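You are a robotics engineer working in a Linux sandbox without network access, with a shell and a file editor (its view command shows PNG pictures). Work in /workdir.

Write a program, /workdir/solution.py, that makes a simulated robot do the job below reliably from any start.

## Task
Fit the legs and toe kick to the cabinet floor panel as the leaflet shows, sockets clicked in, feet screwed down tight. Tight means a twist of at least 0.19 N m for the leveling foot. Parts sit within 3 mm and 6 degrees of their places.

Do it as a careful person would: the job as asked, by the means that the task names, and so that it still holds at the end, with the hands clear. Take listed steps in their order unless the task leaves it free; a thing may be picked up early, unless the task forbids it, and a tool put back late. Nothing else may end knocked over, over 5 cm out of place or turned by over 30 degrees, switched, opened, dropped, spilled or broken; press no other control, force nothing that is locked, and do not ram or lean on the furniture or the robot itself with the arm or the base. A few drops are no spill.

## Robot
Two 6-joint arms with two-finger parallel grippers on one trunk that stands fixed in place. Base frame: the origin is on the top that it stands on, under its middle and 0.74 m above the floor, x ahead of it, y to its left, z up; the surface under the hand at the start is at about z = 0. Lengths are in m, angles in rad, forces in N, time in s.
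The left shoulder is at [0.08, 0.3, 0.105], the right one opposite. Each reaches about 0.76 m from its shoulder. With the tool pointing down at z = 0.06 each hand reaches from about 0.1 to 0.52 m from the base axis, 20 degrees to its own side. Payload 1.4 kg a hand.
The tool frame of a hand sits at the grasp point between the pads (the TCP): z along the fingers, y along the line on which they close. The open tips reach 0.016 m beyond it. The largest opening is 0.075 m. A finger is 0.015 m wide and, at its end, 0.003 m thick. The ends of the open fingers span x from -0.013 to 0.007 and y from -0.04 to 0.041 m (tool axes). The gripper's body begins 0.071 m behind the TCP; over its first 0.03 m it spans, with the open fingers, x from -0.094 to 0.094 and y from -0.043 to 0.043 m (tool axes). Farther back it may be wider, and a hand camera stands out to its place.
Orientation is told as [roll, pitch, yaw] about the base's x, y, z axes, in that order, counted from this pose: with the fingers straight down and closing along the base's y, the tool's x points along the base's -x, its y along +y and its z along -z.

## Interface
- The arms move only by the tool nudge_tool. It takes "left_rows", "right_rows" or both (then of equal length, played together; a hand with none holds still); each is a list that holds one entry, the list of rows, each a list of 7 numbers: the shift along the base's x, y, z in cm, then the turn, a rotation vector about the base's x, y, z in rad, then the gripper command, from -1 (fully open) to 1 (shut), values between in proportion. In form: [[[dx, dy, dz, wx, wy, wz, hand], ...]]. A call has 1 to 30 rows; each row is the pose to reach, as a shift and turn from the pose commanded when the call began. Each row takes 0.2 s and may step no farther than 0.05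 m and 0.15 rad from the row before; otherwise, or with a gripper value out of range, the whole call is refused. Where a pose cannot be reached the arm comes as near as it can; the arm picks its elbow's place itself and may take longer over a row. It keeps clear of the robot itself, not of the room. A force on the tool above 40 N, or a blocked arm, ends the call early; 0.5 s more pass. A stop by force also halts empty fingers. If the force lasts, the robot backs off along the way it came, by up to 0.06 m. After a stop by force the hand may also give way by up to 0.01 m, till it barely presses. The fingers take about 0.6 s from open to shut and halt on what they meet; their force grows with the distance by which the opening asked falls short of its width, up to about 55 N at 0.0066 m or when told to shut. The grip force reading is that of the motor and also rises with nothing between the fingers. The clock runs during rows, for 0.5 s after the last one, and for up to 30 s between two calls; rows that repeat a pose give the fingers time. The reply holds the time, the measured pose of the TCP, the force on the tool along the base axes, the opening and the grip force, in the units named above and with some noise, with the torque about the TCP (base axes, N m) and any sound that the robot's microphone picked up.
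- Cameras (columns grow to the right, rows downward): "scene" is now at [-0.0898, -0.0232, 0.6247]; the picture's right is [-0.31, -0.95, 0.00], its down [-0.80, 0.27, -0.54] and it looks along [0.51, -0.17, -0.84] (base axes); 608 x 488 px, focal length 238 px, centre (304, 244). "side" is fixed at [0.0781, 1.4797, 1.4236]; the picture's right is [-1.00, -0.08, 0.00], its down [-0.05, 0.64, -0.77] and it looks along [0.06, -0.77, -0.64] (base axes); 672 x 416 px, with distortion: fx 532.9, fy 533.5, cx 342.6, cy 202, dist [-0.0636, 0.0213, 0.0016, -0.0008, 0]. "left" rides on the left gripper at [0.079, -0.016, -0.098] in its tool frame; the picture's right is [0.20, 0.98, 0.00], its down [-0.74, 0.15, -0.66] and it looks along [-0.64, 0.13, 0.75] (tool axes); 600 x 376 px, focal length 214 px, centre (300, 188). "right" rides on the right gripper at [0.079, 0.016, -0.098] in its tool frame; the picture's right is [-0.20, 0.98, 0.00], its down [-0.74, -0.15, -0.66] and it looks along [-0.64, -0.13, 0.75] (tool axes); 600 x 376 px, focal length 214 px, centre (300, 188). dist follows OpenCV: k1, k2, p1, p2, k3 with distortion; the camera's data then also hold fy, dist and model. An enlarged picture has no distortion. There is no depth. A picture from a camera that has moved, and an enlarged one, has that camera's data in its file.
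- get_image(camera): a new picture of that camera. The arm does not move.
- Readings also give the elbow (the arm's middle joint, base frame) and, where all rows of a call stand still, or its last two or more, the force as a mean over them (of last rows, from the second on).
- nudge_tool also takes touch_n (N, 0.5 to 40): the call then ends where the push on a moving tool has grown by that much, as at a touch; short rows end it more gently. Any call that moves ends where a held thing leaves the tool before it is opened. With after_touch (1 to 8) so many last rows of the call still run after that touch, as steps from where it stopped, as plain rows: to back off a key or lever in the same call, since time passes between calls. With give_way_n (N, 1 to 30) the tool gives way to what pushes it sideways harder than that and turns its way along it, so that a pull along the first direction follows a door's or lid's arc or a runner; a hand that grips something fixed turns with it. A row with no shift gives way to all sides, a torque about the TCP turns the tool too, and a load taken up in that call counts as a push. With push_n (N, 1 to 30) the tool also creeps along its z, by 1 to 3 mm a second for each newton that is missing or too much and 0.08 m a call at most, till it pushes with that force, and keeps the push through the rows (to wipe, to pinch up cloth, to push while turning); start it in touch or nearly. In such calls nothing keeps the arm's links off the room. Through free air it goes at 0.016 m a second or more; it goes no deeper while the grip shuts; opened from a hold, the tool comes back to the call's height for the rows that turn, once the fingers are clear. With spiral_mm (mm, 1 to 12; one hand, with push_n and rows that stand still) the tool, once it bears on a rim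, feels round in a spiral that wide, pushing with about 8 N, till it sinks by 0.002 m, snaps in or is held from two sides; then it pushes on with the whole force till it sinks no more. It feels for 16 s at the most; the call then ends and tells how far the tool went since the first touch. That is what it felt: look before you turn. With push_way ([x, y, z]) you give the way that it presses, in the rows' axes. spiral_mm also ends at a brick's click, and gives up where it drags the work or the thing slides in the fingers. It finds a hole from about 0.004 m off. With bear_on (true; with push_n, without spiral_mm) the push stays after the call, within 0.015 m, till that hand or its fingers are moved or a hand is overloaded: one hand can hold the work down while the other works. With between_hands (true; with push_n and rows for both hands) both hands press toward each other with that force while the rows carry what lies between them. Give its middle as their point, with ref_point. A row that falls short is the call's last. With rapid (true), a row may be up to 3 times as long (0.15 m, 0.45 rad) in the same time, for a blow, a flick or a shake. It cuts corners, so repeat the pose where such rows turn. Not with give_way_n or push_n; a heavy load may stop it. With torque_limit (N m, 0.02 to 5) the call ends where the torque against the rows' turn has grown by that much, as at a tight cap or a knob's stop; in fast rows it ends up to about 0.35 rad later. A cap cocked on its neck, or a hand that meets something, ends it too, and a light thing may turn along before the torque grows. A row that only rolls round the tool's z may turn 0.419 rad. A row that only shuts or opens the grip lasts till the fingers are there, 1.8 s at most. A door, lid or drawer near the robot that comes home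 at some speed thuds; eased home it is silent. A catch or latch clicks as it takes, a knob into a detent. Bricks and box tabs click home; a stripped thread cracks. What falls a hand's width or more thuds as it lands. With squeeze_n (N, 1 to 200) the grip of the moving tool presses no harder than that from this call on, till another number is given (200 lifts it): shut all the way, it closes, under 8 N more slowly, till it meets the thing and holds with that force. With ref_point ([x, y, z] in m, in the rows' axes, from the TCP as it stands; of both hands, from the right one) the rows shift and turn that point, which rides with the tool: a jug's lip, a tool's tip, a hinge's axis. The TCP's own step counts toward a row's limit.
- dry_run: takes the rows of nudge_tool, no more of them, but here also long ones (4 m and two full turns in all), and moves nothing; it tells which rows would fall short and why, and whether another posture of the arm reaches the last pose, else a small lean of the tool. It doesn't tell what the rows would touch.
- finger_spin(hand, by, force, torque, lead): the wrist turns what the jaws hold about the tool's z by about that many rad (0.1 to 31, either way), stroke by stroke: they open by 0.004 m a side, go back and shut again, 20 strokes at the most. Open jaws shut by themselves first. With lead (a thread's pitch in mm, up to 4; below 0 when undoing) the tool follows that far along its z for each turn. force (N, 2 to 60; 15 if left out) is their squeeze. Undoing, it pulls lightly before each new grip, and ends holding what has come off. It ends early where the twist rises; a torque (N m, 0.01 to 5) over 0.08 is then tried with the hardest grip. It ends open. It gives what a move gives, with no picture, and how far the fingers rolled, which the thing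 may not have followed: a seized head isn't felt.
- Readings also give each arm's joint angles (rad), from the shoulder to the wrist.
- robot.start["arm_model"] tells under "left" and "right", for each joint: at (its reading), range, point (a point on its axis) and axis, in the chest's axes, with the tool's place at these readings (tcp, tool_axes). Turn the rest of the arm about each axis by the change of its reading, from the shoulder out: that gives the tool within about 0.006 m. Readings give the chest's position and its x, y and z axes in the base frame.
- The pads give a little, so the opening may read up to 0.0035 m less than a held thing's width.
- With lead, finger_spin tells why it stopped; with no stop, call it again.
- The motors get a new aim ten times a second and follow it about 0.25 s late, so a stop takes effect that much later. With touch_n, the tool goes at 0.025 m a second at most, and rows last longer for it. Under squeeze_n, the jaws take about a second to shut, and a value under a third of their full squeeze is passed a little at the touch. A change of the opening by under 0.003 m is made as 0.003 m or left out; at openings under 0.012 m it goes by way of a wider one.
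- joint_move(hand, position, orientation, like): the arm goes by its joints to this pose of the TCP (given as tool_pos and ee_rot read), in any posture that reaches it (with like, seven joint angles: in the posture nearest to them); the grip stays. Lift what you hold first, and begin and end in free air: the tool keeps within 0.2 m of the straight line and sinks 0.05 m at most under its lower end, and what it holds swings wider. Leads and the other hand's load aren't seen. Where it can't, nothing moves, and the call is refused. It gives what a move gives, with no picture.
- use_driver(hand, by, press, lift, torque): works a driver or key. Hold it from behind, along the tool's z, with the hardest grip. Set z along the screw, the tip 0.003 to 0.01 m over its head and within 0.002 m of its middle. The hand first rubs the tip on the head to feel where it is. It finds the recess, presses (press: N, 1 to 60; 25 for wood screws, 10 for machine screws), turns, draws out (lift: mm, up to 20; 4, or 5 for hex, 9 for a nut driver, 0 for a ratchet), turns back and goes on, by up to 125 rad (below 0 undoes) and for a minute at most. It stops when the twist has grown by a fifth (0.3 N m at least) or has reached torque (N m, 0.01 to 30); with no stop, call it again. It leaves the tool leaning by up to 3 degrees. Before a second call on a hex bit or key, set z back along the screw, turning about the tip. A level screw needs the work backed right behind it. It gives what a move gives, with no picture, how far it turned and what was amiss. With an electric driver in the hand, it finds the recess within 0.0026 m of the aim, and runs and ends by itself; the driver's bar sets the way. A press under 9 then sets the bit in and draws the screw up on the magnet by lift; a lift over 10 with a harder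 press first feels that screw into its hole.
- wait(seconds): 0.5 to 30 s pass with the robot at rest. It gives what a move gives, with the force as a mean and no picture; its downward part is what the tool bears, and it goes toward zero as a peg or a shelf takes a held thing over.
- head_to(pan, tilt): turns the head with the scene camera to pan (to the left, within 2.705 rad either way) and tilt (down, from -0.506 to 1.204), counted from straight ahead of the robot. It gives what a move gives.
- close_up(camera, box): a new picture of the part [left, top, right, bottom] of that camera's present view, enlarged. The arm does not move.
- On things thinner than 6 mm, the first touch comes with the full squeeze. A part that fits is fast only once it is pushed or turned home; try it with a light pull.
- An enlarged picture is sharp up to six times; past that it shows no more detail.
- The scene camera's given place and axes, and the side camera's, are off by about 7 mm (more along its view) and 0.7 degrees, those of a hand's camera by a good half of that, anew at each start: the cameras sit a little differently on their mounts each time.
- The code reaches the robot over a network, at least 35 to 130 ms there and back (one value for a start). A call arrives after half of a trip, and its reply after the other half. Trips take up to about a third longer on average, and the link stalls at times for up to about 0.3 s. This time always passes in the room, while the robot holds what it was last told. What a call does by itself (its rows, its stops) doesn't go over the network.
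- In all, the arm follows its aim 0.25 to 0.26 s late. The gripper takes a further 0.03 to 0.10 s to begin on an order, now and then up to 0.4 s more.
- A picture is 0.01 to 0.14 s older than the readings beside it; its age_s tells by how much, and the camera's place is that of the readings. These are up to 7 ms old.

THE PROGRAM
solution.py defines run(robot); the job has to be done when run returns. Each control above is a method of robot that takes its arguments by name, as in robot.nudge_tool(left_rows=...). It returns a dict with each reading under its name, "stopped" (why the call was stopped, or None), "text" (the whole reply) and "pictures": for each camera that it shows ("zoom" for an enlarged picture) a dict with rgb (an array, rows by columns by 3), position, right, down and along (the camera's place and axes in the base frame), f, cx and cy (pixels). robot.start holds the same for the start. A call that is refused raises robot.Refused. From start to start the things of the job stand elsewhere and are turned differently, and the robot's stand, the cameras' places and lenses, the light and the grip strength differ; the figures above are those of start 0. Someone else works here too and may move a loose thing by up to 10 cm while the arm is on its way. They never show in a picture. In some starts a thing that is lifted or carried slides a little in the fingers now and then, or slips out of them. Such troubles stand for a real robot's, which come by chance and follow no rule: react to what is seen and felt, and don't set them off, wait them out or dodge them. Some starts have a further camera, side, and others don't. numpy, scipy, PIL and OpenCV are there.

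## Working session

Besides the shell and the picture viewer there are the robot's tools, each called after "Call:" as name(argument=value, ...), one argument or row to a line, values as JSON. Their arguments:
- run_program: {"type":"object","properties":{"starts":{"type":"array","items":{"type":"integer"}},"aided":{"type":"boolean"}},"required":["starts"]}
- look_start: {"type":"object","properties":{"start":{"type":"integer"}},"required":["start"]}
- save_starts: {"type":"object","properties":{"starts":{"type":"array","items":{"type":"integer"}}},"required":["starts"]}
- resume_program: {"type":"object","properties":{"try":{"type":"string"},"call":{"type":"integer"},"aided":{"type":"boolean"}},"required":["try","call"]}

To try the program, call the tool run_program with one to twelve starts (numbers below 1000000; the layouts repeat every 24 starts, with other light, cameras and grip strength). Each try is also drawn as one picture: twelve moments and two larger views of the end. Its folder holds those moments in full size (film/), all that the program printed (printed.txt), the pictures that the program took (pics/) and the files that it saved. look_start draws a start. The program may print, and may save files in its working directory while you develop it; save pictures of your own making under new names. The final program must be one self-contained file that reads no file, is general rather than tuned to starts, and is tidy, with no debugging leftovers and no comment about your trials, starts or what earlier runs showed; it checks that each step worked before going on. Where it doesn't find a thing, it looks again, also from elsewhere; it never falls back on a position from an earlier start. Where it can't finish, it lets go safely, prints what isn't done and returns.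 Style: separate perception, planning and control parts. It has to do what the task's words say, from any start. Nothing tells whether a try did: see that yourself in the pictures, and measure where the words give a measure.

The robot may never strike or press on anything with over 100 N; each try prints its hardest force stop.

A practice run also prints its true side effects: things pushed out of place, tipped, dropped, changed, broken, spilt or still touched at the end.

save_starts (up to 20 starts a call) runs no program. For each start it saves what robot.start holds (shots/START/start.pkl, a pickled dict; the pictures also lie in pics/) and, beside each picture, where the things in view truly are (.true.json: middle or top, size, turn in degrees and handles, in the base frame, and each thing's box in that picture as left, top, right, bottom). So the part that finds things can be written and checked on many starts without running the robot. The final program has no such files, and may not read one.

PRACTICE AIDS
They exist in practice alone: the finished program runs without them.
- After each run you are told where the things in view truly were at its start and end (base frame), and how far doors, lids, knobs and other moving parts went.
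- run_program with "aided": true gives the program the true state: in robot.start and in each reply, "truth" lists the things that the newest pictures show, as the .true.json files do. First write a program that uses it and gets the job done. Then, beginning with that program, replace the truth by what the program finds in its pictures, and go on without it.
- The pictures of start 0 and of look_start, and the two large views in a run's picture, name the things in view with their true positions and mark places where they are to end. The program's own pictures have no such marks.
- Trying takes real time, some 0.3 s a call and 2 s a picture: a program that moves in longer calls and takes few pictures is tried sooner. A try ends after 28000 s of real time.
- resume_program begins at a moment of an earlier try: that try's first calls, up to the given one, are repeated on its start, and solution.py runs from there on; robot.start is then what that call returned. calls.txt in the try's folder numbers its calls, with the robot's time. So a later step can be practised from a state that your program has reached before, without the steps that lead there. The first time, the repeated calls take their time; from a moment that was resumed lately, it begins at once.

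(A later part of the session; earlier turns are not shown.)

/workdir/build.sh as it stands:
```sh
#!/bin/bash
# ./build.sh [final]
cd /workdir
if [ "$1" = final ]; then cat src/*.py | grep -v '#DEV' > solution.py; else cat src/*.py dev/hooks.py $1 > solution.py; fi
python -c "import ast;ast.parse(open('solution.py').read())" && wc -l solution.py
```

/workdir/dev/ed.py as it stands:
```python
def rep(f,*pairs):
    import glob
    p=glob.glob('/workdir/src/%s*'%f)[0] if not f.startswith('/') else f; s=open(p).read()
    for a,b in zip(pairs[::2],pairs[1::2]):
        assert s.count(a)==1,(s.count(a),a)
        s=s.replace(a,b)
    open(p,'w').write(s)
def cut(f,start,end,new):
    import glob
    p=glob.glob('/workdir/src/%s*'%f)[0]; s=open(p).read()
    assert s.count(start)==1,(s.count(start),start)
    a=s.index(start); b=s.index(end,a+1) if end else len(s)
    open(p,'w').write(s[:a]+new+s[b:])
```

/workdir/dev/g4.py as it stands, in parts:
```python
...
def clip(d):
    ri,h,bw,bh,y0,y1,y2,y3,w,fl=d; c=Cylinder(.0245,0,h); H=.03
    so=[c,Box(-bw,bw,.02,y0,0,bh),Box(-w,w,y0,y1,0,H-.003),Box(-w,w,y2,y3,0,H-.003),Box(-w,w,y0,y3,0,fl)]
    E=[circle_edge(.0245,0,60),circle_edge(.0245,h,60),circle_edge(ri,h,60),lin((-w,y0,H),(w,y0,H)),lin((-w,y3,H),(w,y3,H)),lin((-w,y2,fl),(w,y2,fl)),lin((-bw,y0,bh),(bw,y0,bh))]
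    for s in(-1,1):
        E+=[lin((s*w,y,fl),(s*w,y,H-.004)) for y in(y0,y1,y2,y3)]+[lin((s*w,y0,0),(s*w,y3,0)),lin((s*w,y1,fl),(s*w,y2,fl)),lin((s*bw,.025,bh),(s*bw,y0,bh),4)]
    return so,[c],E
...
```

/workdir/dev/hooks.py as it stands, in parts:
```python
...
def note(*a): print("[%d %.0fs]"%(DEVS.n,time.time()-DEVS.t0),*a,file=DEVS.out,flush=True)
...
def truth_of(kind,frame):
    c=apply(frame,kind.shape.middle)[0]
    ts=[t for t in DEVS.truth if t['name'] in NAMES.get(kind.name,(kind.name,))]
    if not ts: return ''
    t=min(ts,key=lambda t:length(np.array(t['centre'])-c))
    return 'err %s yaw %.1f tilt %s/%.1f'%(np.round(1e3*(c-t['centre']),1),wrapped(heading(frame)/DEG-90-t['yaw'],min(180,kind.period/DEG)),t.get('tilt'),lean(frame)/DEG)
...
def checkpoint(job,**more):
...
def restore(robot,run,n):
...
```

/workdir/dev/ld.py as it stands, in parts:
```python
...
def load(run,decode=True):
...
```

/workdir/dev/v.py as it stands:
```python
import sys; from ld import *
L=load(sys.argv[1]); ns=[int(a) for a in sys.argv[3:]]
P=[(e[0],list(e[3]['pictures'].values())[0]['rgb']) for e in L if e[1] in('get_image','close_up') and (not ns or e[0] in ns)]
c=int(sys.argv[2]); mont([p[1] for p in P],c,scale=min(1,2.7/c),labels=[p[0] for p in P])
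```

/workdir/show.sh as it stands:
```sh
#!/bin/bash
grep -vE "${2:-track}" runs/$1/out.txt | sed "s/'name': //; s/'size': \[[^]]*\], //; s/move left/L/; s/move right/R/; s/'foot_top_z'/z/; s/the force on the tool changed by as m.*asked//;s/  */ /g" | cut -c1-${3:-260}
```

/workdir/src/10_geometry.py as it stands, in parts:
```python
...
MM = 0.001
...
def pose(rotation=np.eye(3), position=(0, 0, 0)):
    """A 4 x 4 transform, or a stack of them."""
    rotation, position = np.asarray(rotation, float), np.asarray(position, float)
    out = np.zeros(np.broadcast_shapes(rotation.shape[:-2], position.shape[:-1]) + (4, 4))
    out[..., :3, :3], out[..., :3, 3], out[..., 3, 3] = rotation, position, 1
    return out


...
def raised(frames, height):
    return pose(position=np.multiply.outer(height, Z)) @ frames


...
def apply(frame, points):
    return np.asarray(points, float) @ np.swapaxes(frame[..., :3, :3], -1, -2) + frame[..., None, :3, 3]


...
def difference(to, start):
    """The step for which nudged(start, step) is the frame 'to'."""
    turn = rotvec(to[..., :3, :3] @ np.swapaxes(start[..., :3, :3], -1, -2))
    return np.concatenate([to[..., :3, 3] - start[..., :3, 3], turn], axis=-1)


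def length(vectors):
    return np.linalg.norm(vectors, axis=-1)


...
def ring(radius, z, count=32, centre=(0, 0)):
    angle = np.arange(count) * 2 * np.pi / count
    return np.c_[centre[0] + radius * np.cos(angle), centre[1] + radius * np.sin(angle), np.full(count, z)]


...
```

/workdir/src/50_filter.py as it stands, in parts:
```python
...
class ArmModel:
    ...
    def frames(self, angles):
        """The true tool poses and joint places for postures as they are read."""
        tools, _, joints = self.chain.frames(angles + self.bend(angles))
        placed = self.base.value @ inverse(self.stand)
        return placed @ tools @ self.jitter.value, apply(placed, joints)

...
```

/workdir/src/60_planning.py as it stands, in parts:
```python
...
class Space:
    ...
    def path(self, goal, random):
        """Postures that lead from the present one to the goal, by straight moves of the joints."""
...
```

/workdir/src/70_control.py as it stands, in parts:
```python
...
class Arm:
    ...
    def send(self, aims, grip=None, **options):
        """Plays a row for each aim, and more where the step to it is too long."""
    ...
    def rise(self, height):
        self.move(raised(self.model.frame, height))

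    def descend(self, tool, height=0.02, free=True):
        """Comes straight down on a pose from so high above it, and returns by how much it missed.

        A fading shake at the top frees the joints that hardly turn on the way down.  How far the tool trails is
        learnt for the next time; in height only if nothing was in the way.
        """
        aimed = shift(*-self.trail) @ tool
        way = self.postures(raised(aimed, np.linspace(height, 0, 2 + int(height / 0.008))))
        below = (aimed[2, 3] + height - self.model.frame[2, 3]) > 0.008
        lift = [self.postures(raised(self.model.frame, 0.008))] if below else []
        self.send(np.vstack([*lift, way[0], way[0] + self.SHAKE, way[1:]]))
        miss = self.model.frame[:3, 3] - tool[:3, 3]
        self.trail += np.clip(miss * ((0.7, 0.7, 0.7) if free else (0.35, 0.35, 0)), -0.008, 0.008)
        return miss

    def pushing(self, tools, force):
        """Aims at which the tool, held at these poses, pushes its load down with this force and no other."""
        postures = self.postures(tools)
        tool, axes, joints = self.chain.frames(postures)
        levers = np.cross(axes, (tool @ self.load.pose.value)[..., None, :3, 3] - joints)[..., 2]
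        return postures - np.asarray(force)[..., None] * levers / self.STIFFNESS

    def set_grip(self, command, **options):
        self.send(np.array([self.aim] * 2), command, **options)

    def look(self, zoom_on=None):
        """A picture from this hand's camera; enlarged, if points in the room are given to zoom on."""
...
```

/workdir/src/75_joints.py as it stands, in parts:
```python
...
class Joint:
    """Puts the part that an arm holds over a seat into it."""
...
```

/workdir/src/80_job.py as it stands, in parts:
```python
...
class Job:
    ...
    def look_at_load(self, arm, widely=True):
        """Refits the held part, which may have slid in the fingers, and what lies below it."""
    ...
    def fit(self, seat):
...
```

```bash
cd /workdir; ./show.sh 023_start1 'track|try|FOUND|missing|mount' 200 | awk -F'[][ ]' '$2>=143' | head -70
```

```text
[143 261s] checkpoint 143 ['arm', 'seat', 'turn']
[144 265s] R t 272.5 tool [ 233.8 -299.4 52. ] lead [ -3 10 7 -14 4 4] F [-1.4, 0.1, 2.2] T [-0.04, 0.08, 0.02] w 0.0383 
[146 271s] R t 276.1 tool [ 235.9 -298.7 49.5] lead [ -4 11 21 -26 1 4] F [-0.7, -0.2, 7.2] T [0.03, 0.06, -0.02] w 0.0383 
[146 271s] landed [0. 0. 0.] [ 1.71 0.59 -2.95] [0.75 0.66 0. ]
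[147 274s] R t 278.2 tool [ 233.3 -300.8 48.4] lead [ -4 -11 17 -2 -36 -5] F [1.9, 3.8, 2.3] T [-0.14, 0.01, 0.07] w 0.0383 
[147 274s] righted [ 0.26 -0.51 -4.2 -11.34 12.71 -3.2 ]
[148 279s] R t 281.6 tool [ 234. -298.4 49.2] lead [ -2 7 24 -34 5 -6] F [-0.8, 0.4, 7.2] T [0.1, 0.08, -0.04] w 0.0383 
[148 279s] landed [-0.33 0.3 0. ] [-0.38 1.02 -3.27] [0.75 0.66 0. ]
[149 283s] R t 283.8 tool [ 231.2 -300.2 48.3] lead [ -6 -7 15 -2 -37 -8] F [1.3, 3.9, 3.8] T [-0.13, 0.04, 0.06] w 0.0383 
[149 283s] righted [-1.72 0.19 -4.28 -9.99 8.88 -3.64]
[150 289s] R t 287.1 tool [ 238.5 -300.6 53.2] lead [ -1 14 31 -28 -11 0] F [-0.2, 2.7, 11.5] T [0.24, -0.03, -0.07] w 0.0383 
[150 289s] landed [ 0.06 -0.63 0. ] [ 4.82 -1.48 0.88] [0.75 0.66 0. ]
[151 292s] R t 289.3 tool [ 235.8 -302.1 52.7] lead [ -7 -3 16 -5 -33 -12] F [0.4, 3.0, 3.9] T [-0.06, -0.04, -0.05] w 0.0383 
[151 292s] righted [ 2.85 -1.56 0.08 -4.83 8.4 -5.05]
[152 298s] R t 292.7 tool [ 232.4 -298.3 49.2] lead [ -3 12 22 -36 6 0] F [-1.6, 1.6, 7.1] T [0.1, 0.02, -0.06] w 0.0383 
[152 298s] landed [0.47 0.62 0. ] [-2.03 1.05 -3.22] [0.75 0.66 0. ]
[153 301s] R t 294.9 tool [ 229.4 -300.4 48.6] lead [ -3 1 12 0 -34 1] F [1.2, 2.4, 2.8] T [-0.13, 0.07, 0.04] w 0.0383 
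[153 301s] righted [-3.4 0.11 -3.95 -7.74 7.03 0.99]
[154 307s] R t 298.2 tool [ 236.8 -299.4 53.2] lead [ -3 17 30 -28 -10 -3] F [-1.0, 2.6, 11.4] T [0.23, -0.03, -0.03] w 0.0383 
[154 307s] landed [-0.89 -0.16 0. ] [ 3.21 -0.2 0.85] [0.75 0.66 0. ]
[155 310s] R t 300.4 tool [ 234.9 -301.1 52.6] lead [ -3 -1 15 0 -32 -5] F [1.3, 3.4, 3.0] T [-0.13, -0.01, -0.05] w 0.0383 
[155 310s] righted [ 2.03 -0.56 0.05 -4.19 6.45 -3.76]
[156 315s] R t 303.6 tool [ 232. -299.1 54.8] lead [ -4 6 7 -14 4 -5] F [-0.6, 0.4, 1.4] T [-0.03, 0.06, -0.03] w 0.0383 
[158 321s] R t 307.2 tool [ 238.5 -299.9 53.6] lead [ -2 14 27 -24 -8 0] F [-2.0, 0.2, 8.1] T [0.14, 0.05, 0.04] w 0.0383 
[158 321s] landed [ 0.85 -0.54 0. ] [ 4.78 -0.68 1.31] [0.75 0.66 0. ]
[159 325s] R t 309.4 tool [ 235.8 -301.9 53. ] lead [ -8 -1 13 -3 -39 -9] F [1.5, 2.6, 2.9] T [-0.14, -0.01, 0.0] w 0.0383 
[159 325s] righted [ 3.02 -1.52 0.53 -9.97 6.02 -2.43]
[160 330s] R t 312.8 tool [ 236.7 -298. 53.5] lead [ -5 7 29 -26 -12 -9] F [-1.0, 4.5, 10.0] T [0.15, -0.02, -0.01] w 0.0383 
[160 330s] landed [-0.29 1.06 0. ] [2.97 1.18 1.18] [0.75 0.66 0. ]
[161 333s] R t 314.9 tool [ 234.6 -299.8 52.6] lead [ -2 2 12 1 -31 -6] F [0.7, 3.2, 3.6] T [-0.13, 0.0, -0.07] w 0.0383 
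[161 333s] righted [ 1.82 0.88 0.15 -1.7 3.87 -5.14]
[162 339s] R t 318.3 tool [ 230.4 -301. 52.3] lead [ -5 9 28 -47 -1 -10] F [-1.2, 2.4, 6.1] T [0.05, -0.01, -0.06] w 0.0383 
[162 339s] landed [-0.55 -1.06 0. ] [-4.07 -1.88 -0.01] [0.75 0.66 0. ]
[163 343s] R t 320.5 tool [ 226.9 -302.5 52.7] lead [ -7 2 17 -8 -33 -7] F [1.8, 1.1, 3.7] T [-0.14, 0.04, 0.04] w 0.0383 
[163 343s] righted [-5.94 -1.98 0.21 -5.06 6.67 -1.02]
[164 349s] R t 323.9 tool [ 238.4 -299. 53.2] lead [ 1 16 23 -18 -7 0] F [-1.5, 1.3, 8.5] T [0.16, -0.04, 0.0] w 0.0383 
[164 349s] landed [1.2 0.44 0. ] [4.77 0.38 0.85] [0.75 0.66 0. ]
[165 352s] R t 326.1 tool [ 236.3 -300.6 52.7] lead [ -9 -1 13 -2 -39 -12] F [1.1, 2.1, 3.4] T [-0.12, -0.02, -0.05] w 0.0383 
[165 352s] righted [ 3.57 -0.17 0.24 -8.28 2.6 -4.85]
[166 357s] R t 329.4 tool [ 229.9 -299.5 52. ] lead [ -3 14 24 -41 0 1] F [-0.7, 2.9, 8.2] T [0.06, -0.02, -0.07] w 0.0383 
[166 357s] landed [-1.25 0.51 0. ] [-4.53 -0.3 -0.36] [0.75 0.66 0. ]
[167 360s] R t 331.6 tool [ 227. -299.9 50.1] lead [ -4 -7 14 1 -25 -8] F [1.6, 3.2, 2.6] T [-0.09, 0.0, -0.04] w 0.0383 
[167 360s] righted [-5.99 0.88 -2.4 1.42 11.2 -3.04]
[168 365s] R t 334.8 tool [ 233. -299.2 56.5] lead [ -3 8 4 -11 1 -4] F [-0.6, 1.5, 1.2] T [-0.08, 0.07, -0.04] w 0.0383 
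[170 371s] R t 338.5 tool [ 238.9 -300.1 53.3] lead [ -2 12 24 -18 -9 -1] F [-2.2, 2.4, 10.0] T [0.18, -0.01, -0.01] w 0.0383 
[170 371s] landed [ 0.6 -1.29 0. ] [ 5.32 -0.84 1.13] [0.75 0.66 0. ]
[171 374s] R t 340.6 tool [ 237. -301.7 52.6] lead [ -4 -2 15 1 -33 -6] F [0.5, 2.1, 5.5] T [-0.1, -0.01, -0.05] w 0.0383 
[171 374s] righted [ 4.2 -1.19 0.23 -4.76 6.74 -3.88]
[172 379s] R t 344.0 tool [ 237.6 -297.2 53.3] lead [ -2 5 28 -22 -9 -9] F [-1.9, 0.6, 8.3] T [0.18, -0.05, -0.01] w 0.0383 
[172 379s] landed [0.45 1.42 0. ] [3.91 2.04 1.09] [0.75 0.66 0. ]
[173 383s] R t 346.2 tool [ 235.5 -298.1 52.5] lead [ -8 -4 15 -3 -34 -13] F [0.1, -1.2, 1.8] T [-0.08, -0.02, 0.02] w 0.0383 
[173 383s] righted [ 2.76 2.44 0.16 -3.59 5.23 -5.04]
[174 388s] R t 349.6 tool [ 229.9 -300.4 52. ] lead [ -3 10 24 -38 1 -1] F [-0.6, 2.2, 8.1] T [0.03, 0.05, -0.04] w 0.0383 
[174 388s] landed [-1.35 -0.78 0. ] [-4.5 -1.2 -0.27] [0.75 0.66 0. ]
[175 391s] R t 351.7 tool [ 226.9 -302.1 52.3] lead [ -6 -2 18 -7 -35 -4] F [0.4, 5.1, 5.1] T [-0.14, 0.02, -0.02] w 0.0383 
[175 391s] righted [-5.97 -1.62 -0.06 -7.86 8.36 0.34]
[176 396s] R t 355.1 tool [ 238.5 -299.5 53.6] lead [ -2 10 26 -21 -11 -4] F [-0.5, 2.1, 8.8] T [0.18, -0.02, 0.03] w 0.0383 
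[176 396s] landed [ 1.58 -0.35 0. ] [ 4.86 -0.31 1.43] [0.75 0.66 0. ]
[177 400s] R t 357.3 tool [ 236.3 -300.9 52.6] lead [ -6 -9 17 -3 -34 -8] F [0.9, 3.0, 3.4] T [-0.12, -0.05, -0.04] w 0.0383 
[177 400s] righted [ 3.29 -0.47 0.23 -7.3 11.94 -3.24]
[178 405s] R t 360.7 tool [ 229.9 -297.8 49.8] lead [ -5 9 16 -30 3 -2] F [0.7, 0.9, 6.8] T [0.04, 0.11, 0.02] w 0.0383 
[178 405s] landed [-0.97 1.38 0. ] [-4.5 1.47 -2.44] [0.75 0.66 0. ]
[179 409s] R t 362.9 tool [ 227. -299.3 48.9] lead [ -5 -3 14 -1 -33 -1] F [3.4, 1.0, 2.4] T [-0.09, 0.15, 0.12] w 0.0383 
[179 409s] righted [-5.83 1.18 -3.43 -6.89 8.73 1.53]
```

View /workdir/start0/pics/000_scene.png

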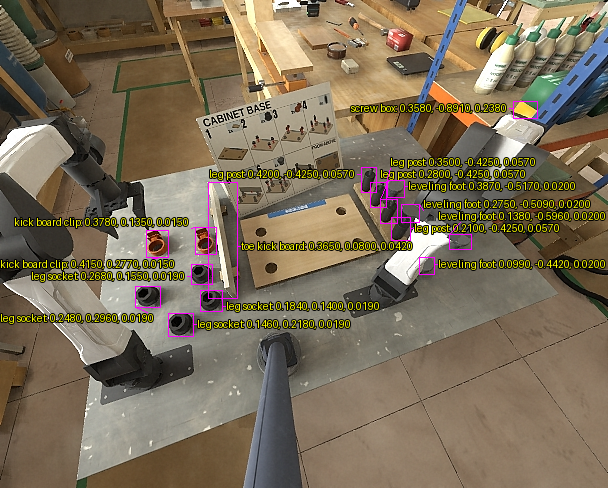

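```bash
cd /workdir; cat > /tmp/e.py <<'EOF'
import sys; sys.path.insert(0,'dev')
from ed import *
rep('70','''        A fading shake at the top frees the joints that hardly turn on the way down.  How far the tool trails is
        learnt for the next time; in height only if nothing was in the way.
''','''        A fading shake at the top frees the joints that hardly turn on the way down.  If the way is free, how far
        the tool trails is learnt for the next time.
''','''        self.trail += np.clip(miss * ((0.7, 0.7, 0.7) if free else (0.35, 0.35, 0)), -0.008, 0.008)
''','''        self.trail += np.clip(0.7 * free * miss, -0.008, 0.008)
''')
EOF
python /tmp/e.py
cat > dev/x.py <<'EOF'
def run(robot):
    job,more=restore(robot,'023_start1',97)
    def join(arm,seat,turn):
        thing=arm.load
        arm.look(zoom_on=apply(thing.frame,ring(0.02,0.0,8)))
        other=job.arms['left' if arm.hand=='right' else 'right']
        arm.robot.get_image(camera='scene')
        note('post in tool',1e3*thing.pose.value[:3,3],thing.spin_known,truth_of(thing.kind,thing.frame))
    job.join=join
    job.fit(job.steps[2][0])
EOF
./build.sh dev/x.py; head -3 runs/023_start1/calls.txt; sed -n 97,99p runs/023_start1/calls.txt | cut -c1-150
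```

```text
1861 solution.py
1 3.3 s nudge_tool
2 3.3 s get_image
3 12.8 s nudge_tool
97 192.7 s get_image
98 194.8 s nudge_tool
99 196.1 s nudge_tool
```

Call:
resume_program(
  try="023_start1",
  call=97,
  aided=true,
)

```text
start 1: the program crashed; ended at 211 s after 14 calls; force stops 0; side effects: base leg2 is still touched; picture: runs/024_start1/film.png
truly, at the start (base frame, m): leg post middle [0.21, -0.425, 0.057], turned -90.0 degrees; leg post middle [0.28, -0.425, 0.057], turned -90.0 degrees; leg post middle [0.35, -0.425, 0.057], turned -90.0 degrees; leg post middle [0.42, -0.425, 0.057], turned -90.0 degrees; kick board clip middle [0.399, 0.171, 0.015], turned -74.0 degrees; kick board clip middle [0.392, 0.279, 0.015], turned -89.0 degrees; toe kick board middle [0.365, 0.08, 0.042], turned 0.0 degrees; leg socket middle [0.149, 0.159, 0.019], turned -90.0 degrees; leveling foot middle [0.113, -0.508, 0.02], turned -76.0 degrees; leg socket middle [0.195, 0.249, 0.019], turned -96.0 degrees; leveling foot middle [0.109, -0.594, 0.02], turned -56.0 degrees; leg socket middle [0.285, 0.158, 0.019], turned -79.0 degrees; leveling foot middle [0.378, -0.549, 0.02], turned -77.0 degrees; leg socket middle [0.289, 0.273, 0.019], turned -31.0 degrees; leveling foot middle [0.264, -0.51, 0.02], turned -72.0 degrees; screw box middle [0.358, -0.891, 0.238], turned -86.0 degrees
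truly, at the end (base frame, m): leg post middle [0.28, -0.425, 0.057], turned -90.0 degrees; leg post middle [0.354, -0.038, 0.138], turned -31.0 degrees; leg post middle [0.42, -0.425, 0.057], turned -90.0 degrees; kick board clip middle [0.399, 0.171, 0.015], turned -74.0 degrees; kick board clip middle [0.392, 0.279, 0.015], turned -89.0 degrees; toe kick board middle [0.365, 0.08, 0.042], turned 0.0 degrees; leg socket middle [0.354, -0.306, 0.027], turned 150.0 degrees; leveling foot middle [0.113, -0.508, 0.02], turned -76.0 degrees; leg socket middle [0.195, 0.249, 0.019], turned -96.0 degrees; leveling foot middle [0.109, -0.594, 0.02], turned -56.0 degrees; leg socket middle [0.285, 0.158, 0.019], turned -79.0 degrees; leg socket middle [0.355, -0.036, 0.027], turned -90.0 degrees; cabinet floor panel middle [0.3, -0.17, 0.009], turned -90.0 degrees; cabinet base leaflet middle [0.583, -0.187, 0.133], turned -94.0 degrees
Traceback (most recent call last):
  File "solution.py", line 1861, in run
    job.fit(job.steps[2][0])
    ~~~~~~~^^^^^^^^^^^^^^^^^
  File "solution.py", line 1751, in fit
    checkpoint(self, arm=arm, seat=seat, turn=turn)  #DEV
    ~~~~~~~~~~^^^^^^^^^^^^^^^^^^^^^^^^^^^^^^^^^^^^^
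  File "solution.py", line 1833, in checkpoint
    with open('ck_%d.pkl'%DEVS.n,'wb') as f: P(f).dump((job,more,DEVS.n,job.arms['left'].robot.start['pictures']['left']['f']))
                                             ~~~~~~~~~^^^^^^^^^^^^^^^^^^^^^^^^^^^^^^^^^^^^^^^^^^^^^^^^^^^^^^^^^^^^^^^^^^^^^^^^^
AttributeError: Can't get local object 'run.<locals>.join'
```

```bash
cd /workdir; ./show.sh 024_start1 'try|FOUND|missing|mount|track (leg socket|kick|level|toe)' 200 | tail -42; cd dev; python v.py 024_start1 3
```

```text
[97 0s] CARRY right leg post [ 0.36 -0.42 0. ] [ 0.36 -0.03 0.02] True 2.110859445913223 [ -7.85 -29.31 -29.31]
[98 2s] R t 194.4 tool [ 347.7 -370.5 137.2] lead [ -8 -8 -13 12 -11 -12] F [-0.6, 2.4, -4.3] T [-0.05, -0.12, -0.09] w 0.06 
[99 2s] R t 195.4 tool [ 353.7 -418.7 137.2] lead [ -9 10 -12 -13 -14 -8] F [-2.1, 2.1, -0.7] T [-0.02, 0.12, -0.09] w 0.06 
[100 3s] track leg post q 0.63 n 97 s 0.6 d 0.21 [ 294 -424 4] True err [13.7 0.7 -0.6] yaw -0.0 tilt 0/0.2
[100 3s] track leg post q 0.66 n 118 s 1.8 d 0.23 [ 364 -424 4] True err [14.2 0.9 -0.7] yaw -0.0 tilt 0/0.4
[100 3s] track leg post q 0.65 n 83 s 3.5 d 0.27 [ 435 -423 4] True err [14.5 2. -0.2] yaw 0.1 tilt 0/0.2
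[101 4s] track leg post q 0.73 n 118 s 1.7 d 0.23 [ 364 -424 4] True err [14. 0.9 -0.6] yaw 0.0 tilt 0/0.5
[102 6s] R t 199.4 tool [ 357.5 -421.6 104.8] lead [ 0 11 7 -13 -3 -1] F [-0.1, 0.7, 1.5] T [0.04, 0.08, 0.01] w 0.06 
[103 7s] track leg post q 0.64 n 109 s 2.1 d 0.17 [ 294 -425 4] True err [13.9 0.5 -0.3] yaw -0.0 tilt 0/0.3
[103 7s] track leg post q 0.62 n 117 s 3.3 d 0.20 [ 364 -424 4] True err [14.3 1.2 -0.5] yaw 0.0 tilt 0/0.5
[103 7s] track leg post q 0.58 n 55 s 2.7 d 0.25 [ 434 -423 4] True err [14.4 2.1 -0.4] yaw 0.1 tilt 0/0.2
[104 9s] R t 203.1 tool [ 360.2 -421. 73.2] lead [ -1 9 8 -10 0 1] F [2.4, -2.0, 2.1] T [0.0, 0.09, 0.01] w 0.06 
[104 9s] pick miss [ 1.11 0.05 -0.4 ] [0.07 0.19 4.71]
[105 11s] R t 204.7 tool [ 360.3 -421.7 72.3] lead [ 1 5 8 -9 1 2] F [-0.2, 0.3, 2.9] T [0.0, 0.1, 0.05] w 0.0345 
[105 11s] gripped 0.0345 0.036
[106 13s] R t 206.3 tool [ 358.6 -420.9 131.3] lead [ -1 -10 -21 11 -3 -2] F [-3.2, 1.9, -5.1] T [-0.05, -0.1, 0.02] w 0.0345 
[107 14s] track leg post q 0.56 n 80 s 3.2 d 0.17 [ 361 -422 64] True err [13. 2.8 1. ] yaw -0.1 tilt 1/1.5
[107 14s] track leg post q 0.65 n 95 s 0.7 d 0.20 [ 294 -425 4] True err [13.4 0.2 -0.8] yaw 0.0 tilt 0/0.3
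[107 14s] track leg post q 0.61 n 80 s 0.6 d 0.26 [ 434 -424 4] True err [14.4 1.5 -0.3] yaw -0.0 tilt 0/0.2
[108 15s] track leg post q 0.51 n 80 s 0.5 d 0.17 [ 361 -422 65] True err [13.1 2.9 1.3] yaw 0.0 tilt 1/1.5
[108 16s] track leg post q 0.61 n 49 s 0.4 d 0.20 [ 293 -425 4] True err [13.4 0.3 -0.6] yaw 0.0 tilt 0/0.3
[108 16s] track leg post q 0.62 n 82 s 1.7 d 0.26 [ 435 -424 4] True err [14.5 1.6 -0.7] yaw 0.0 tilt 0/0.2
[108 16s] spin leg post 0.084
[108 16s] track leg post q 0.47 n 125 s 0.9 d 0.17 [ 361 -422 65] True err [13. 2.9 1.4] yaw 2.2 tilt 1/1.5
[109 20s] R t 210.2 tool [357.3 -38.2 152.3] lead [ 2 14 -21 8 7 5] F [0.4, 0.7, 0.0] T [0.02, 0.06, 0.12] w 0.0345 
[110 21s] track floor panel q 0.85 n 177 s 5.2 d 0.23 [ 308 -169 0] True err [ 8.3 1.1 -0.2] yaw 0.8 tilt 0/0.1
[110 21s] track leg post q 0.61 n 127 s 7.5 d 0.18 [362 -35 87] True err [6.6 2.3 1. ] yaw 2.0 tilt 1/1.4
[111 22s] track floor panel q 0.94 n 103 s 3.4 d 0.23 [ 309 -170 0] True err [9.4 0.5 0.4] yaw 0.8 tilt 0/0.1
[111 22s] track leg post q 0.64 n 126 s 4.3 d 0.18 [362 -35 87] True err [6.6 1.7 1.2] yaw 1.6 tilt 1/1.9
```

View /workdir/pics/a.png

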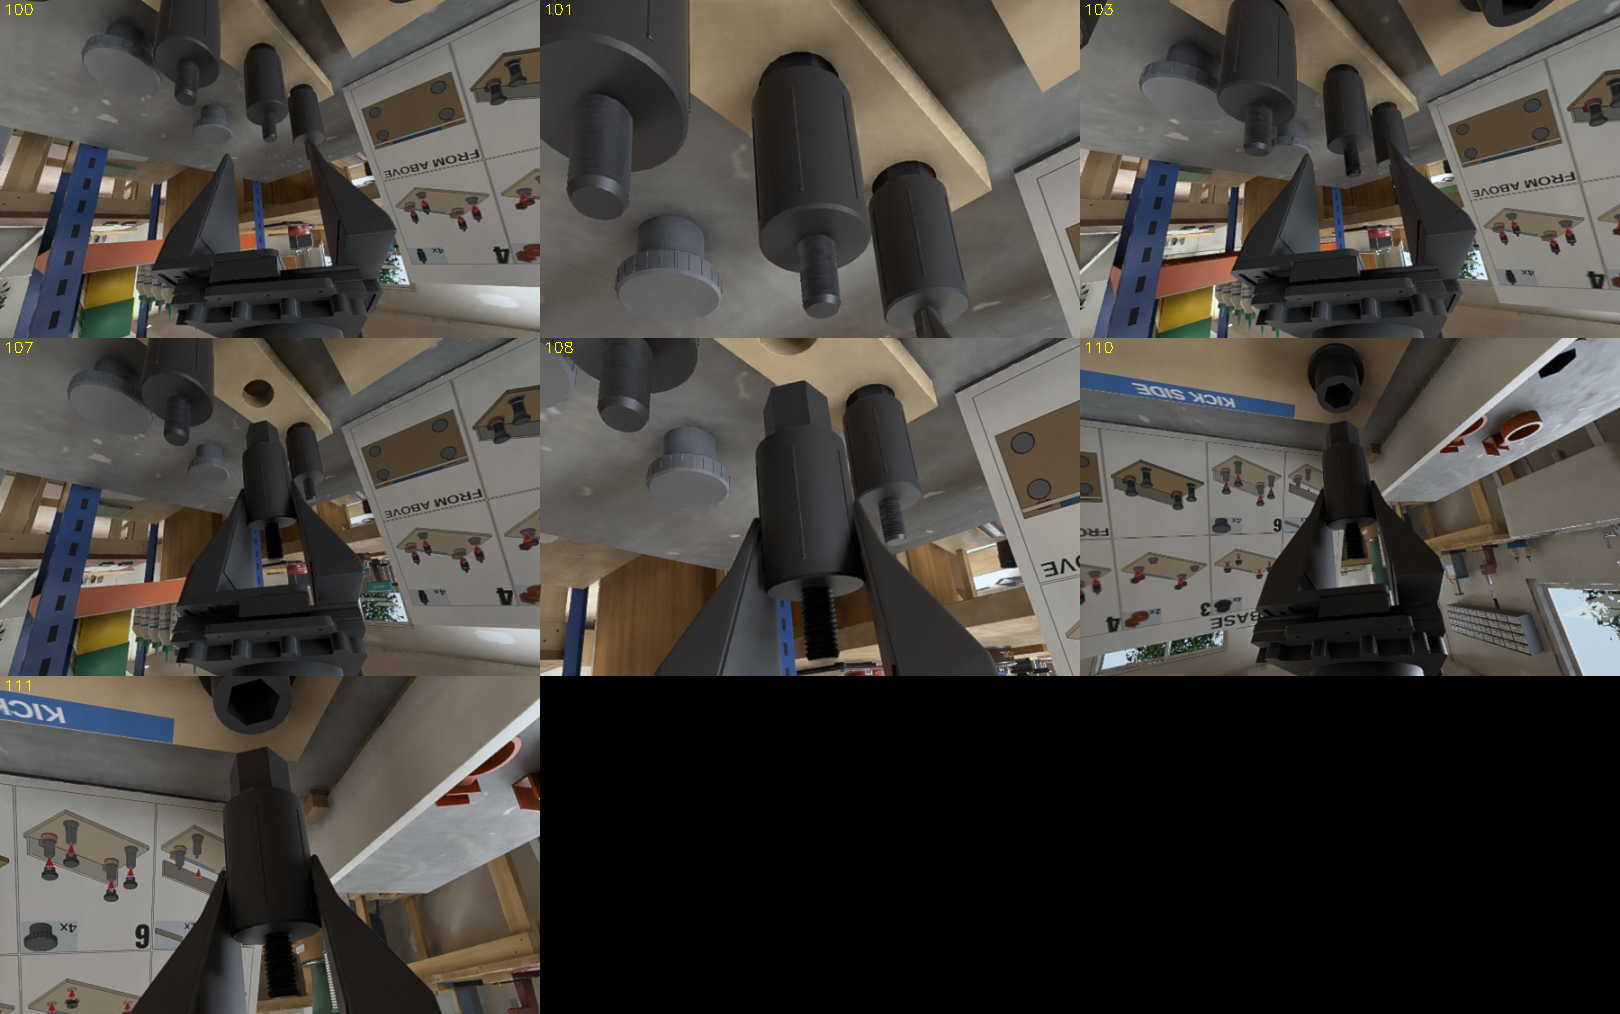

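```bash
cd /workdir; cat > /tmp/e.py <<'EOF'
import sys; sys.path.insert(0,'dev')
from ed import *
cut('70','    def pushing(','    def set_grip','''    def pushing(self, tools, force, sideways=np.zeros(3)):
        """Aims at which the tool, held at these poses, pushes its load down with this force and so much sideways."""
        postures = self.postures(tools)
        tool, axes, joints = self.chain.frames(postures)
        levers = np.cross(axes, (tool @ self.load.pose.value)[..., None, :3, 3] - joints)
        push = sideways - np.multiply.outer(force, Z)
        return postures + (levers @ push[..., None])[..., 0] / self.STIFFNESS

''')
EOF
python /tmp/e.py
cat > dev/x.py <<'EOF'
def xjoin(self,arm,seat,turn):
    thing=arm.load
    j=Joint(arm,seat,turn,lambda:self.look_at_load(arm))
    rim=seat.depth
    def at(): return 1e3*difference(thing.frame,raised(j.home,rim))
    def rehearse():
        for _ in range(3):
            m=arm.descend(j.tool(rim+4*MM),0.02); note('dry',1e3*m)
            if length(m[:2])<0.5*MM and abs(m[2])<1*MM: break
        j.look()
    rehearse(); rehearse()
    checkpoint(self,arm=arm,seat=seat,turn=turn)
    for d in (X,-X,Y,-Y):
        arm.descend(j.tool(rim-2.5*MM,2.5*MM*d),0.024,free=False); note('LANDED',d,at())
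        p=at()[:3]*MM
        base=j.tool(rim+p[2],p*(1,1,0))
        arm.send(arm.pushing(np.array([base]*3),5.0)); note('  F 0',at())
        e=np.cross(Z,d)
        for f in (0.7,1.4,2.1,2.8,0,-0.7,-1.4,-2.1,-2.8,0):
            arm.send(arm.pushing(np.array([base]*2),5.0,f*e)); note('  F',f,e,at())
        arm.rise(0.012)
    rehearse()
    for k in range(12):
        if k%4==3: rehearse()
        arm.descend(j.tool(rim-2.5*MM),0.024,free=False); a=at()
        p=a[:3]*MM
        arm.send(arm.pushing(j.tool(rim+p[2]-np.array([1,2,3,3])*MM,p*(1,1,0)),5.0))
        note('PECK',a,at())
        arm.rise(0.014)
Job.join=xjoin
def run(robot):
    job,more=restore(robot,'023_start1',97)
    job.fit(job.steps[2][0])
EOF
./build.sh dev/x.py
```

```text
1885 solution.py
```

Call:
resume_program(
  try="023_start1",
  call=97,
  aided=true,
)

```text
start 1: the program ran to its end; ended at 399 s after 131 calls; force stops 0; side effects: base leg2 is still touched; picture: runs/025_start1/film.png
truly, at the start (base frame, m): leg post middle [0.21, -0.425, 0.057], turned -90.0 degrees; leg post middle [0.28, -0.425, 0.057], turned -90.0 degrees; leg post middle [0.35, -0.425, 0.057], turned -90.0 degrees; leg post middle [0.42, -0.425, 0.057], turned -90.0 degrees; kick board clip middle [0.399, 0.171, 0.015], turned -74.0 degrees; kick board clip middle [0.392, 0.279, 0.015], turned -89.0 degrees; toe kick board middle [0.365, 0.08, 0.042], turned 0.0 degrees; leg socket middle [0.149, 0.159, 0.019], turned -90.0 degrees; leveling foot middle [0.113, -0.508, 0.02], turned -76.0 degrees; leg socket middle [0.195, 0.249, 0.019], turned -96.0 degrees; leveling foot middle [0.109, -0.594, 0.02], turned -56.0 degrees; leg socket middle [0.285, 0.158, 0.019], turned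 -79.0 degrees; leveling foot middle [0.378, -0.549, 0.02], turned -77.0 degrees; leg socket middle [0.289, 0.273, 0.019], turned -31.0 degrees; leveling foot middle [0.264, -0.51, 0.02], turned -72.0 degrees; screw box middle [0.358, -0.891, 0.238], turned -86.0 degrees
truly, at the end (base frame, m): leg post middle [0.356, -0.036, 0.095], turned -30.0 degrees; leg post middle [0.42, -0.425, 0.057], turned -90.0 degrees; kick board clip middle [0.399, 0.171, 0.015], turned -74.0 degrees; kick board clip middle [0.392, 0.279, 0.015], turned -89.0 degrees; toe kick board middle [0.365, 0.08, 0.042], turned 0.0 degrees; leg socket middle [0.354, -0.306, 0.027], turned 150.0 degrees; leveling foot middle [0.113, -0.508, 0.02], turned -76.0 degrees; leg socket middle [0.195, 0.249, 0.019], turned -96.0 degrees; leveling foot middle [0.109, -0.594, 0.02], turned -56.0 degrees; leg socket middle [0.285, 0.158, 0.019], turned -79.0 degrees; leg socket middle [0.354, -0.036, 0.027], turned -90.0 degrees; leveling foot middle [0.264, -0.51, 0.02], turned -72.0 degrees; cabinet floor panel middle [0.299, -0.171, 0.009], turned -90.0 degrees; cabinet base leaflet middle [0.583, -0.187, 0.133], turned -94.0 degrees
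```

```bash
cd /workdir; ./show.sh 025_start1 'try|FOUND|missing|mount|track (kick|level|toe|floor)| move ' 200 | awk -F'[][ ]' '$2>=111'
```

```text
[111 21s] track leg post q 0.64 n 125 s 3.1 d 0.18 [362 -35 87] True err [7. 2. 1.9] yaw 1.4 tilt 1/1.8
[111 21s] track leg socket q 0.84 n 72 s 5.5 d 0.23 [363 -34 8] True err [7.9 2.5 0.4] yaw 1.1 tilt 0/0.2
[111 21s] checkpoint 111 ['arm', 'seat', 'turn']
[112 25s] dry [-2. -0.79 0.61]
[113 29s] dry [-1.44 -1.29 -0.38]
[114 33s] dry [ 0.48 -0.77 -1.72]
[115 33s] track leg post q 0.56 n 125 s 0.5 d 0.18 [363 -35 49] True err [7. 2.3 1.7] yaw 2.0 tilt 1/0.1
[115 33s] track leg socket q 0.71 n 94 s 2.8 d 0.21 [363 -33 8] True err [8.3 2.6 0. ] yaw 1.1 tilt 0/0.1
[116 35s] track leg post q 0.65 n 125 s 0.7 d 0.18 [363 -35 49] True err [6.7 1.9 1.8] yaw 1.9 tilt 1/0.3
[116 35s] track leg socket q 0.77 n 90 s 0.2 d 0.20 [363 -34 8] True err [8. 2.1 0.2] yaw 1.1 tilt 0/0.2
[117 39s] dry [ 0.26 -0.43 0.63]
[118 42s] dry [-1.22 0.82 0.7 ]
[119 46s] dry [-0.05 0.32 -0.58]
[120 47s] track leg post q 0.57 n 125 s 0.3 d 0.18 [363 -33 50] True err [6.9 1.8 1.3] yaw 1.2 tilt 1/0.2
[120 47s] track leg socket q 0.74 n 103 s 0.5 d 0.21 [363 -34 8] True err [8.1 2.1 0.1] yaw 1.1 tilt 0/0.1
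[121 48s] track leg post q 0.63 n 125 s 0.2 d 0.18 [363 -33 50] True err [6.8 1.6 1.5] yaw 1.1 tilt 1/0.1
[121 48s] track leg socket q 0.78 n 96 s 0.1 d 0.21 [363 -34 8] True err [8. 2. 0.2] yaw 1.1 tilt 0/0.2
[121 48s] checkpoint 121 ['arm', 'seat', 'turn']
[122 52s] LANDED [1. 0. 0.] [ 1.48 -0.07 -0.43 -0.34 0.48 3.44]
[123 54s] F 0 [-0.43 -1.2 -5.36 -6.72 8.4 5.88]
[124 55s] F 0.7 [0. 1. 0.] [-1.41 -0.09 -7.27 -4.98 14.35 5.27]
[125 57s] F 1.4 [0. 1. 0.] [-1.68 0.42 -7.58 -3.34 15.41 4.24]
[126 58s] F 2.1 [0. 1. 0.] [-2.1 1.17 -7.89 -1.12 16.91 5.67]
[127 59s] F 2.8 [0. 1. 0.] [-2.27 1.58 -7.89 0.51 17.94 4.64]
[128 61s] F 0 [0. 1. 0.] [-1.15 -0.76 -8.45 -9.7 13.79 2.86]
[129 62s] F -0.7 [0. 1. 0.] [ 0.31 -2.29 -9.16 -13.04 12.79 -3.05]
[130 64s] F -1.4 [0. 1. 0.] [ 0.74 -2.85 -9.13 -13.99 10.98 -4.01]
[131 65s] F -2.1 [0. 1. 0.] [ 0.86 -3.27 -9.46 -15.85 10.95 -6.96]
[132 67s] F -2.8 [0. 1. 0.] [ 0.96 -3.77 -9.58 -17.32 11.23 -5.45]
[133 68s] F 0 [0. 1. 0.] [ -0.61 -1.4 -9.71 -10.52 15.74 -2.15]
[135 74s] LANDED [-1. -0. -0.] [-0.67 -0.42 -7.91 -8.48 6.81 -1.03]
[136 76s] F 0 [ -1.13 -0.89 -13.75 -10.88 5.45 1.51]
[137 78s] F 0.7 [ 0. -1. 0.] [ -0.31 -1.7 -15.15 -12.29 4.54 -1.45]
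[138 79s] F 1.4 [ 0. -1. 0.] [ 0.31 -2.81 -15.23 -13.7 3.59 -4.41]
[139 81s] F 2.1 [ 0. -1. 0.] [ 0.69 -3.21 -15.93 -15.18 2.64 -5.38]
[140 82s] F 2.8 [ 0. -1. 0.] [ 0.47 -4.36 -16.39 -19.03 3.69 -6.82]
[141 84s] F 0 [ 0. -1. 0.] [ -0.89 -1.07 -16.17 -10.61 5.71 -2.48]
[142 86s] F -0.7 [ 0. -1. 0.] [ -1.65 -0.17 -16.08 -7.64 7.68 -0.55]
[143 87s] F -1.4 [ 0. -1. 0.] [ -2.01 0.28 -15.88 -7.01 8.14 1.93]
[144 88s] F -2.1 [ 0. -1. 0.] [ -2.18 1.39 -16.55 -2.12 8.98 2.35]
[145 90s] F -2.8 [ 0. -1. 0.] [ -2.35 1.69 -16.45 -0.67 9.95 3.32]
[146 91s] F 0 [ 0. -1. 0.] [ -0.87 -1.03 -16.78 -8.5 7.23 -1.05]
[148 96s] LANDED [0. 1. 0.] [-0.49 0.26 -6.85 -8.46 7.58 -1.05]
[149 98s] F 0 [ -1.18 -1.02 -15.21 -12.01 7.84 1.48]
[150 99s] F 0.7 [-1. 0. 0.] [ -1.78 -0.32 -15.22 -10.64 8.8 4.43]
[151 100s] F 1.4 [-1. 0. 0.] [ -2.29 -0.11 -15.52 -10.56 8.84 4.44]
[152 102s] F 2.1 [-1. 0. 0.] [ -2.75 -0.61 -15.73 -10.32 10.16 3.92]
[153 103s] F 2.8 [-1. 0. 0.] [ -3.39 -1.15 -15.92 -14.1 12.51 4.93]
[154 105s] F 0 [-1. 0. 0.] [ -1.36 -0.82 -15.9 -10.55 7.65 -0.03]
[155 106s] F -0.7 [-1. 0. 0.] [ -0.38 -1.54 -16.44 -12.22 8.94 -4.51]
[156 107s] F -1.4 [-1. 0. 0.] [ 0.29 -1.76 -16.4 -12.61 6.31 -5.47]
[157 108s] F -2.1 [-1. 0. 0.] [ 0.5 -1.86 -16.4 -12.49 6.37 -7.47]
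[158 110s] F -2.8 [-1. 0. 0.] [ 0.8 -1.69 -16.36 -11.39 4.71 -7.46]
[159 111s] F 0 [-1. 0. 0.] [ -1.35 -1.08 -16.75 -11.53 9.46 -2.04]
[161 116s] LANDED [-0. -1. -0.] [ 0.26 -1.47 -7.55 -2.89 11.72 0.76]
[162 117s] F 0 [ -0.88 -1.58 -12.8 -5.91 11.12 5.29]
[163 119s] F 0.7 [1. 0. 0.] [ -0.33 -1.43 -13.57 -5.23 9.12 0.84]
[164 120s] F 1.4 [1. 0. 0.] [ 0.24 -1.57 -14.1 -5.7 10. -1.16]
[165 121s] F 2.1 [1. 0. 0.] [ 0.37 -1.91 -15.25 -4.47 8.38 -3.14]
[166 122s] F 2.8 [1. 0. 0.] [ 0.77 -1.74 -15.21 -3.39 6.71 -3.13]
[167 123s] F 0 [1. 0. 0.] [ -1.31 -1.22 -15.91 -4.95 10.54 1.32]
[168 124s] F -0.7 [1. 0. 0.] [ -1.94 -1.09 -16.06 -6.14 12.19 3.3 ]
[169 126s] F -1.4 [1. 0. 0.] [ -2.57 -0.73 -15.78 -5.36 13.96 6.25]
[170 127s] F -2.1 [1. 0. 0.] [ -2.97 -0.9 -16.02 -6.52 15.61 7.23]
[171 128s] F -2.8 [1. 0. 0.] [ -3.65 -1.49 -16.55 -7.6 17.27 7.21]
[172 129s] F 0 [1. 0. 0.] [ -1.15 -1.33 -16.54 -5.21 11.55 -2.67]
[174 134s] dry [ 0.37 -0.33 -4.99]
[175 136s] dry [ 0.95 -0.91 -2.39]
[176 139s] dry [ 0.09 0.11 -0.86]
[177 140s] track leg post q 0.55 n 125 s 0.4 d 0.18 [363 -34 50] True err [6.7 1.4 1.1] yaw 1.1 tilt 2/1.0
[177 140s] track leg socket q 0.75 n 97 s 1.5 d 0.21 [363 -34 8] True err [ 8.3 2.4 -0. ] yaw 1.1 tilt 0/0.1
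[178 141s] track leg post q 0.62 n 125 s 0.6 d 0.18 [363 -34 50] True err [6.3 1.2 1.2] yaw 1.1 tilt 2/0.7
[178 141s] track leg socket q 0.78 n 93 s 2.3 d 0.21 [363 -34 8] True err [7.9 2.1 0.1] yaw 1.1 tilt 0/0.1
[180 146s] PECK [-0.49 0.91 -0.68 -5.13 6.25 0.02] [ -1.52 -0.89 -9.62 -12.1 8.98 -0.48]
[183 152s] PECK [-0.34 0.05 -2.91 -8.71 9.01 -1.11] [ -1.2 -1.27 -13.92 -10.89 7.72 -0.63]
[186 159s] PECK [-0.76 -0.54 -1.13 -6.99 10.4 -2.3 ] [ -0.81 -1.51 -10.25 -10.13 8.5 -0.28]
[188 163s] dry [ 0.25 -0.73 -0.67]
[189 166s] dry [-0.12 0.5 0.95]
[190 168s] dry [-1.1 0.58 -0.5 ]
[191 169s] track leg post q 0.55 n 125 s 0.4 d 0.18 [361 -34 50] True err [7.3 1.9 1.4] yaw 1.2 tilt 2/1.2
[191 169s] track leg socket q 0.74 n 93 s 0.7 d 0.21 [363 -34 8] True err [ 8.3 2.1 -0.1] yaw 1.1 tilt 0/0.1
[192 170s] track leg post q 0.59 n 125 s 0.7 d 0.18 [361 -34 50] True err [6.8 1.8 1.2] yaw 1.3 tilt 2/0.9
[192 170s] track leg socket q 0.77 n 87 s 2.9 d 0.21 [363 -34 8] True err [7.9 2.1 0.1] yaw 1.1 tilt 0/0.1
[194 175s] PECK [-0.02 0.92 -0.61 -4.74 7.38 1.36] [ -1.07 -0.82 -10.61 -10.18 7.5 2.75]
[197 181s] PECK [-0.39 -0.34 -3.22 -7.04 9.61 0.54] [ -1.12 -0.9 -12.97 -11.64 6.74 3.5 ]
[200 187s] PECK [ 0.1 -0.17 -1.5 -8.55 8.87 1.26] [ -0.99 -1.36 -12.26 -11.21 9.58 3.16]
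[203 194s] PECK [ 0.02 -0.03 -1.44 -6.62 10.16 -3. ] [ -0.91 -1.4 -11.8 -10.75 9.9 -2.03]
[205 199s] dry [-0.13 0.71 0. ]
[206 202s] dry [ 0.21 0.28 -0.22]
[207 203s] track leg post q 0.55 n 125 s 0.3 d 0.18 [362 -34 50] True err [7.4 1.8 1.9] yaw 1.4 tilt 2/1.2
[207 203s] track leg socket q 0.73 n 98 s 0.9 d 0.21 [363 -34 8] True err [ 8.2 2.2 -0.1] yaw 1.2 tilt 0/0.1
[208 204s] track leg post q 0.58 n 125 s 0.6 d 0.18 [362 -34 51] True err [7. 1.3 2.1] yaw 1.5 tilt 2/1.0
[208 204s] track leg socket q 0.78 n 95 s 0.2 d 0.21 [363 -34 8] True err [8. 1.9 0.2] yaw 1.2 tilt 0/0.1
[210 210s] PECK [ 0.34 -1.37 -2.41 -8.63 12.3 -3.87] [ -0.78 -1.57 -13.91 -8.92 9.84 -3.06]
[213 217s] PECK [-0.22 -0.76 -4.03 -7.57 10.9 -1.29] [ -1.04 -1.51 -13.29 -10.18 11.68 -0.41]
[216 225s] PECK [ 0.22 -0.7 -1.47 -7.57 11.12 -1.6 ] [ -0.9 -1.72 -10.37 -11.28 13.53 -0.69]
[219 232s] PECK [ -0.74 -0.56 -4.56 -10.41 11.9 3.17] [ -1.4 -1.15 -14.27 -10.18 12.03 1.08]
[221 237s] dry [ 0.39 -0.42 -2.14]
[222 240s] dry [0. 0.15 1.44]
[223 244s] dry [ 0.9 -0.79 -0.83]
[224 245s] track leg post q 0.55 n 125 s 0.1 d 0.18 [363 -35 50] True err [7.3 1.7 1.1] yaw 0.9 tilt 2/1.1
[224 245s] track leg socket q 0.72 n 95 s 0.6 d 0.21 [363 -34 8] True err [ 9.3 2.1 -0.1] yaw 1.2 tilt 0/0.1
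[225 246s] track leg post q 0.63 n 125 s 0.5 d 0.18 [363 -35 50] True err [7.8 1.4 1.6] yaw 1.0 tilt 2/0.8
[225 246s] track leg socket q 0.78 n 92 s 0.4 d 0.21 [363 -34 8] True err [9.1 1.9 0.1] yaw 1.2 tilt 0/0.1
[227 253s] PECK [-0.3 -0.05 -2.12 -6.81 8.31 -1.49] [ -1.03 -0.81 -11.02 -9.31 9.18 -1.62]
```

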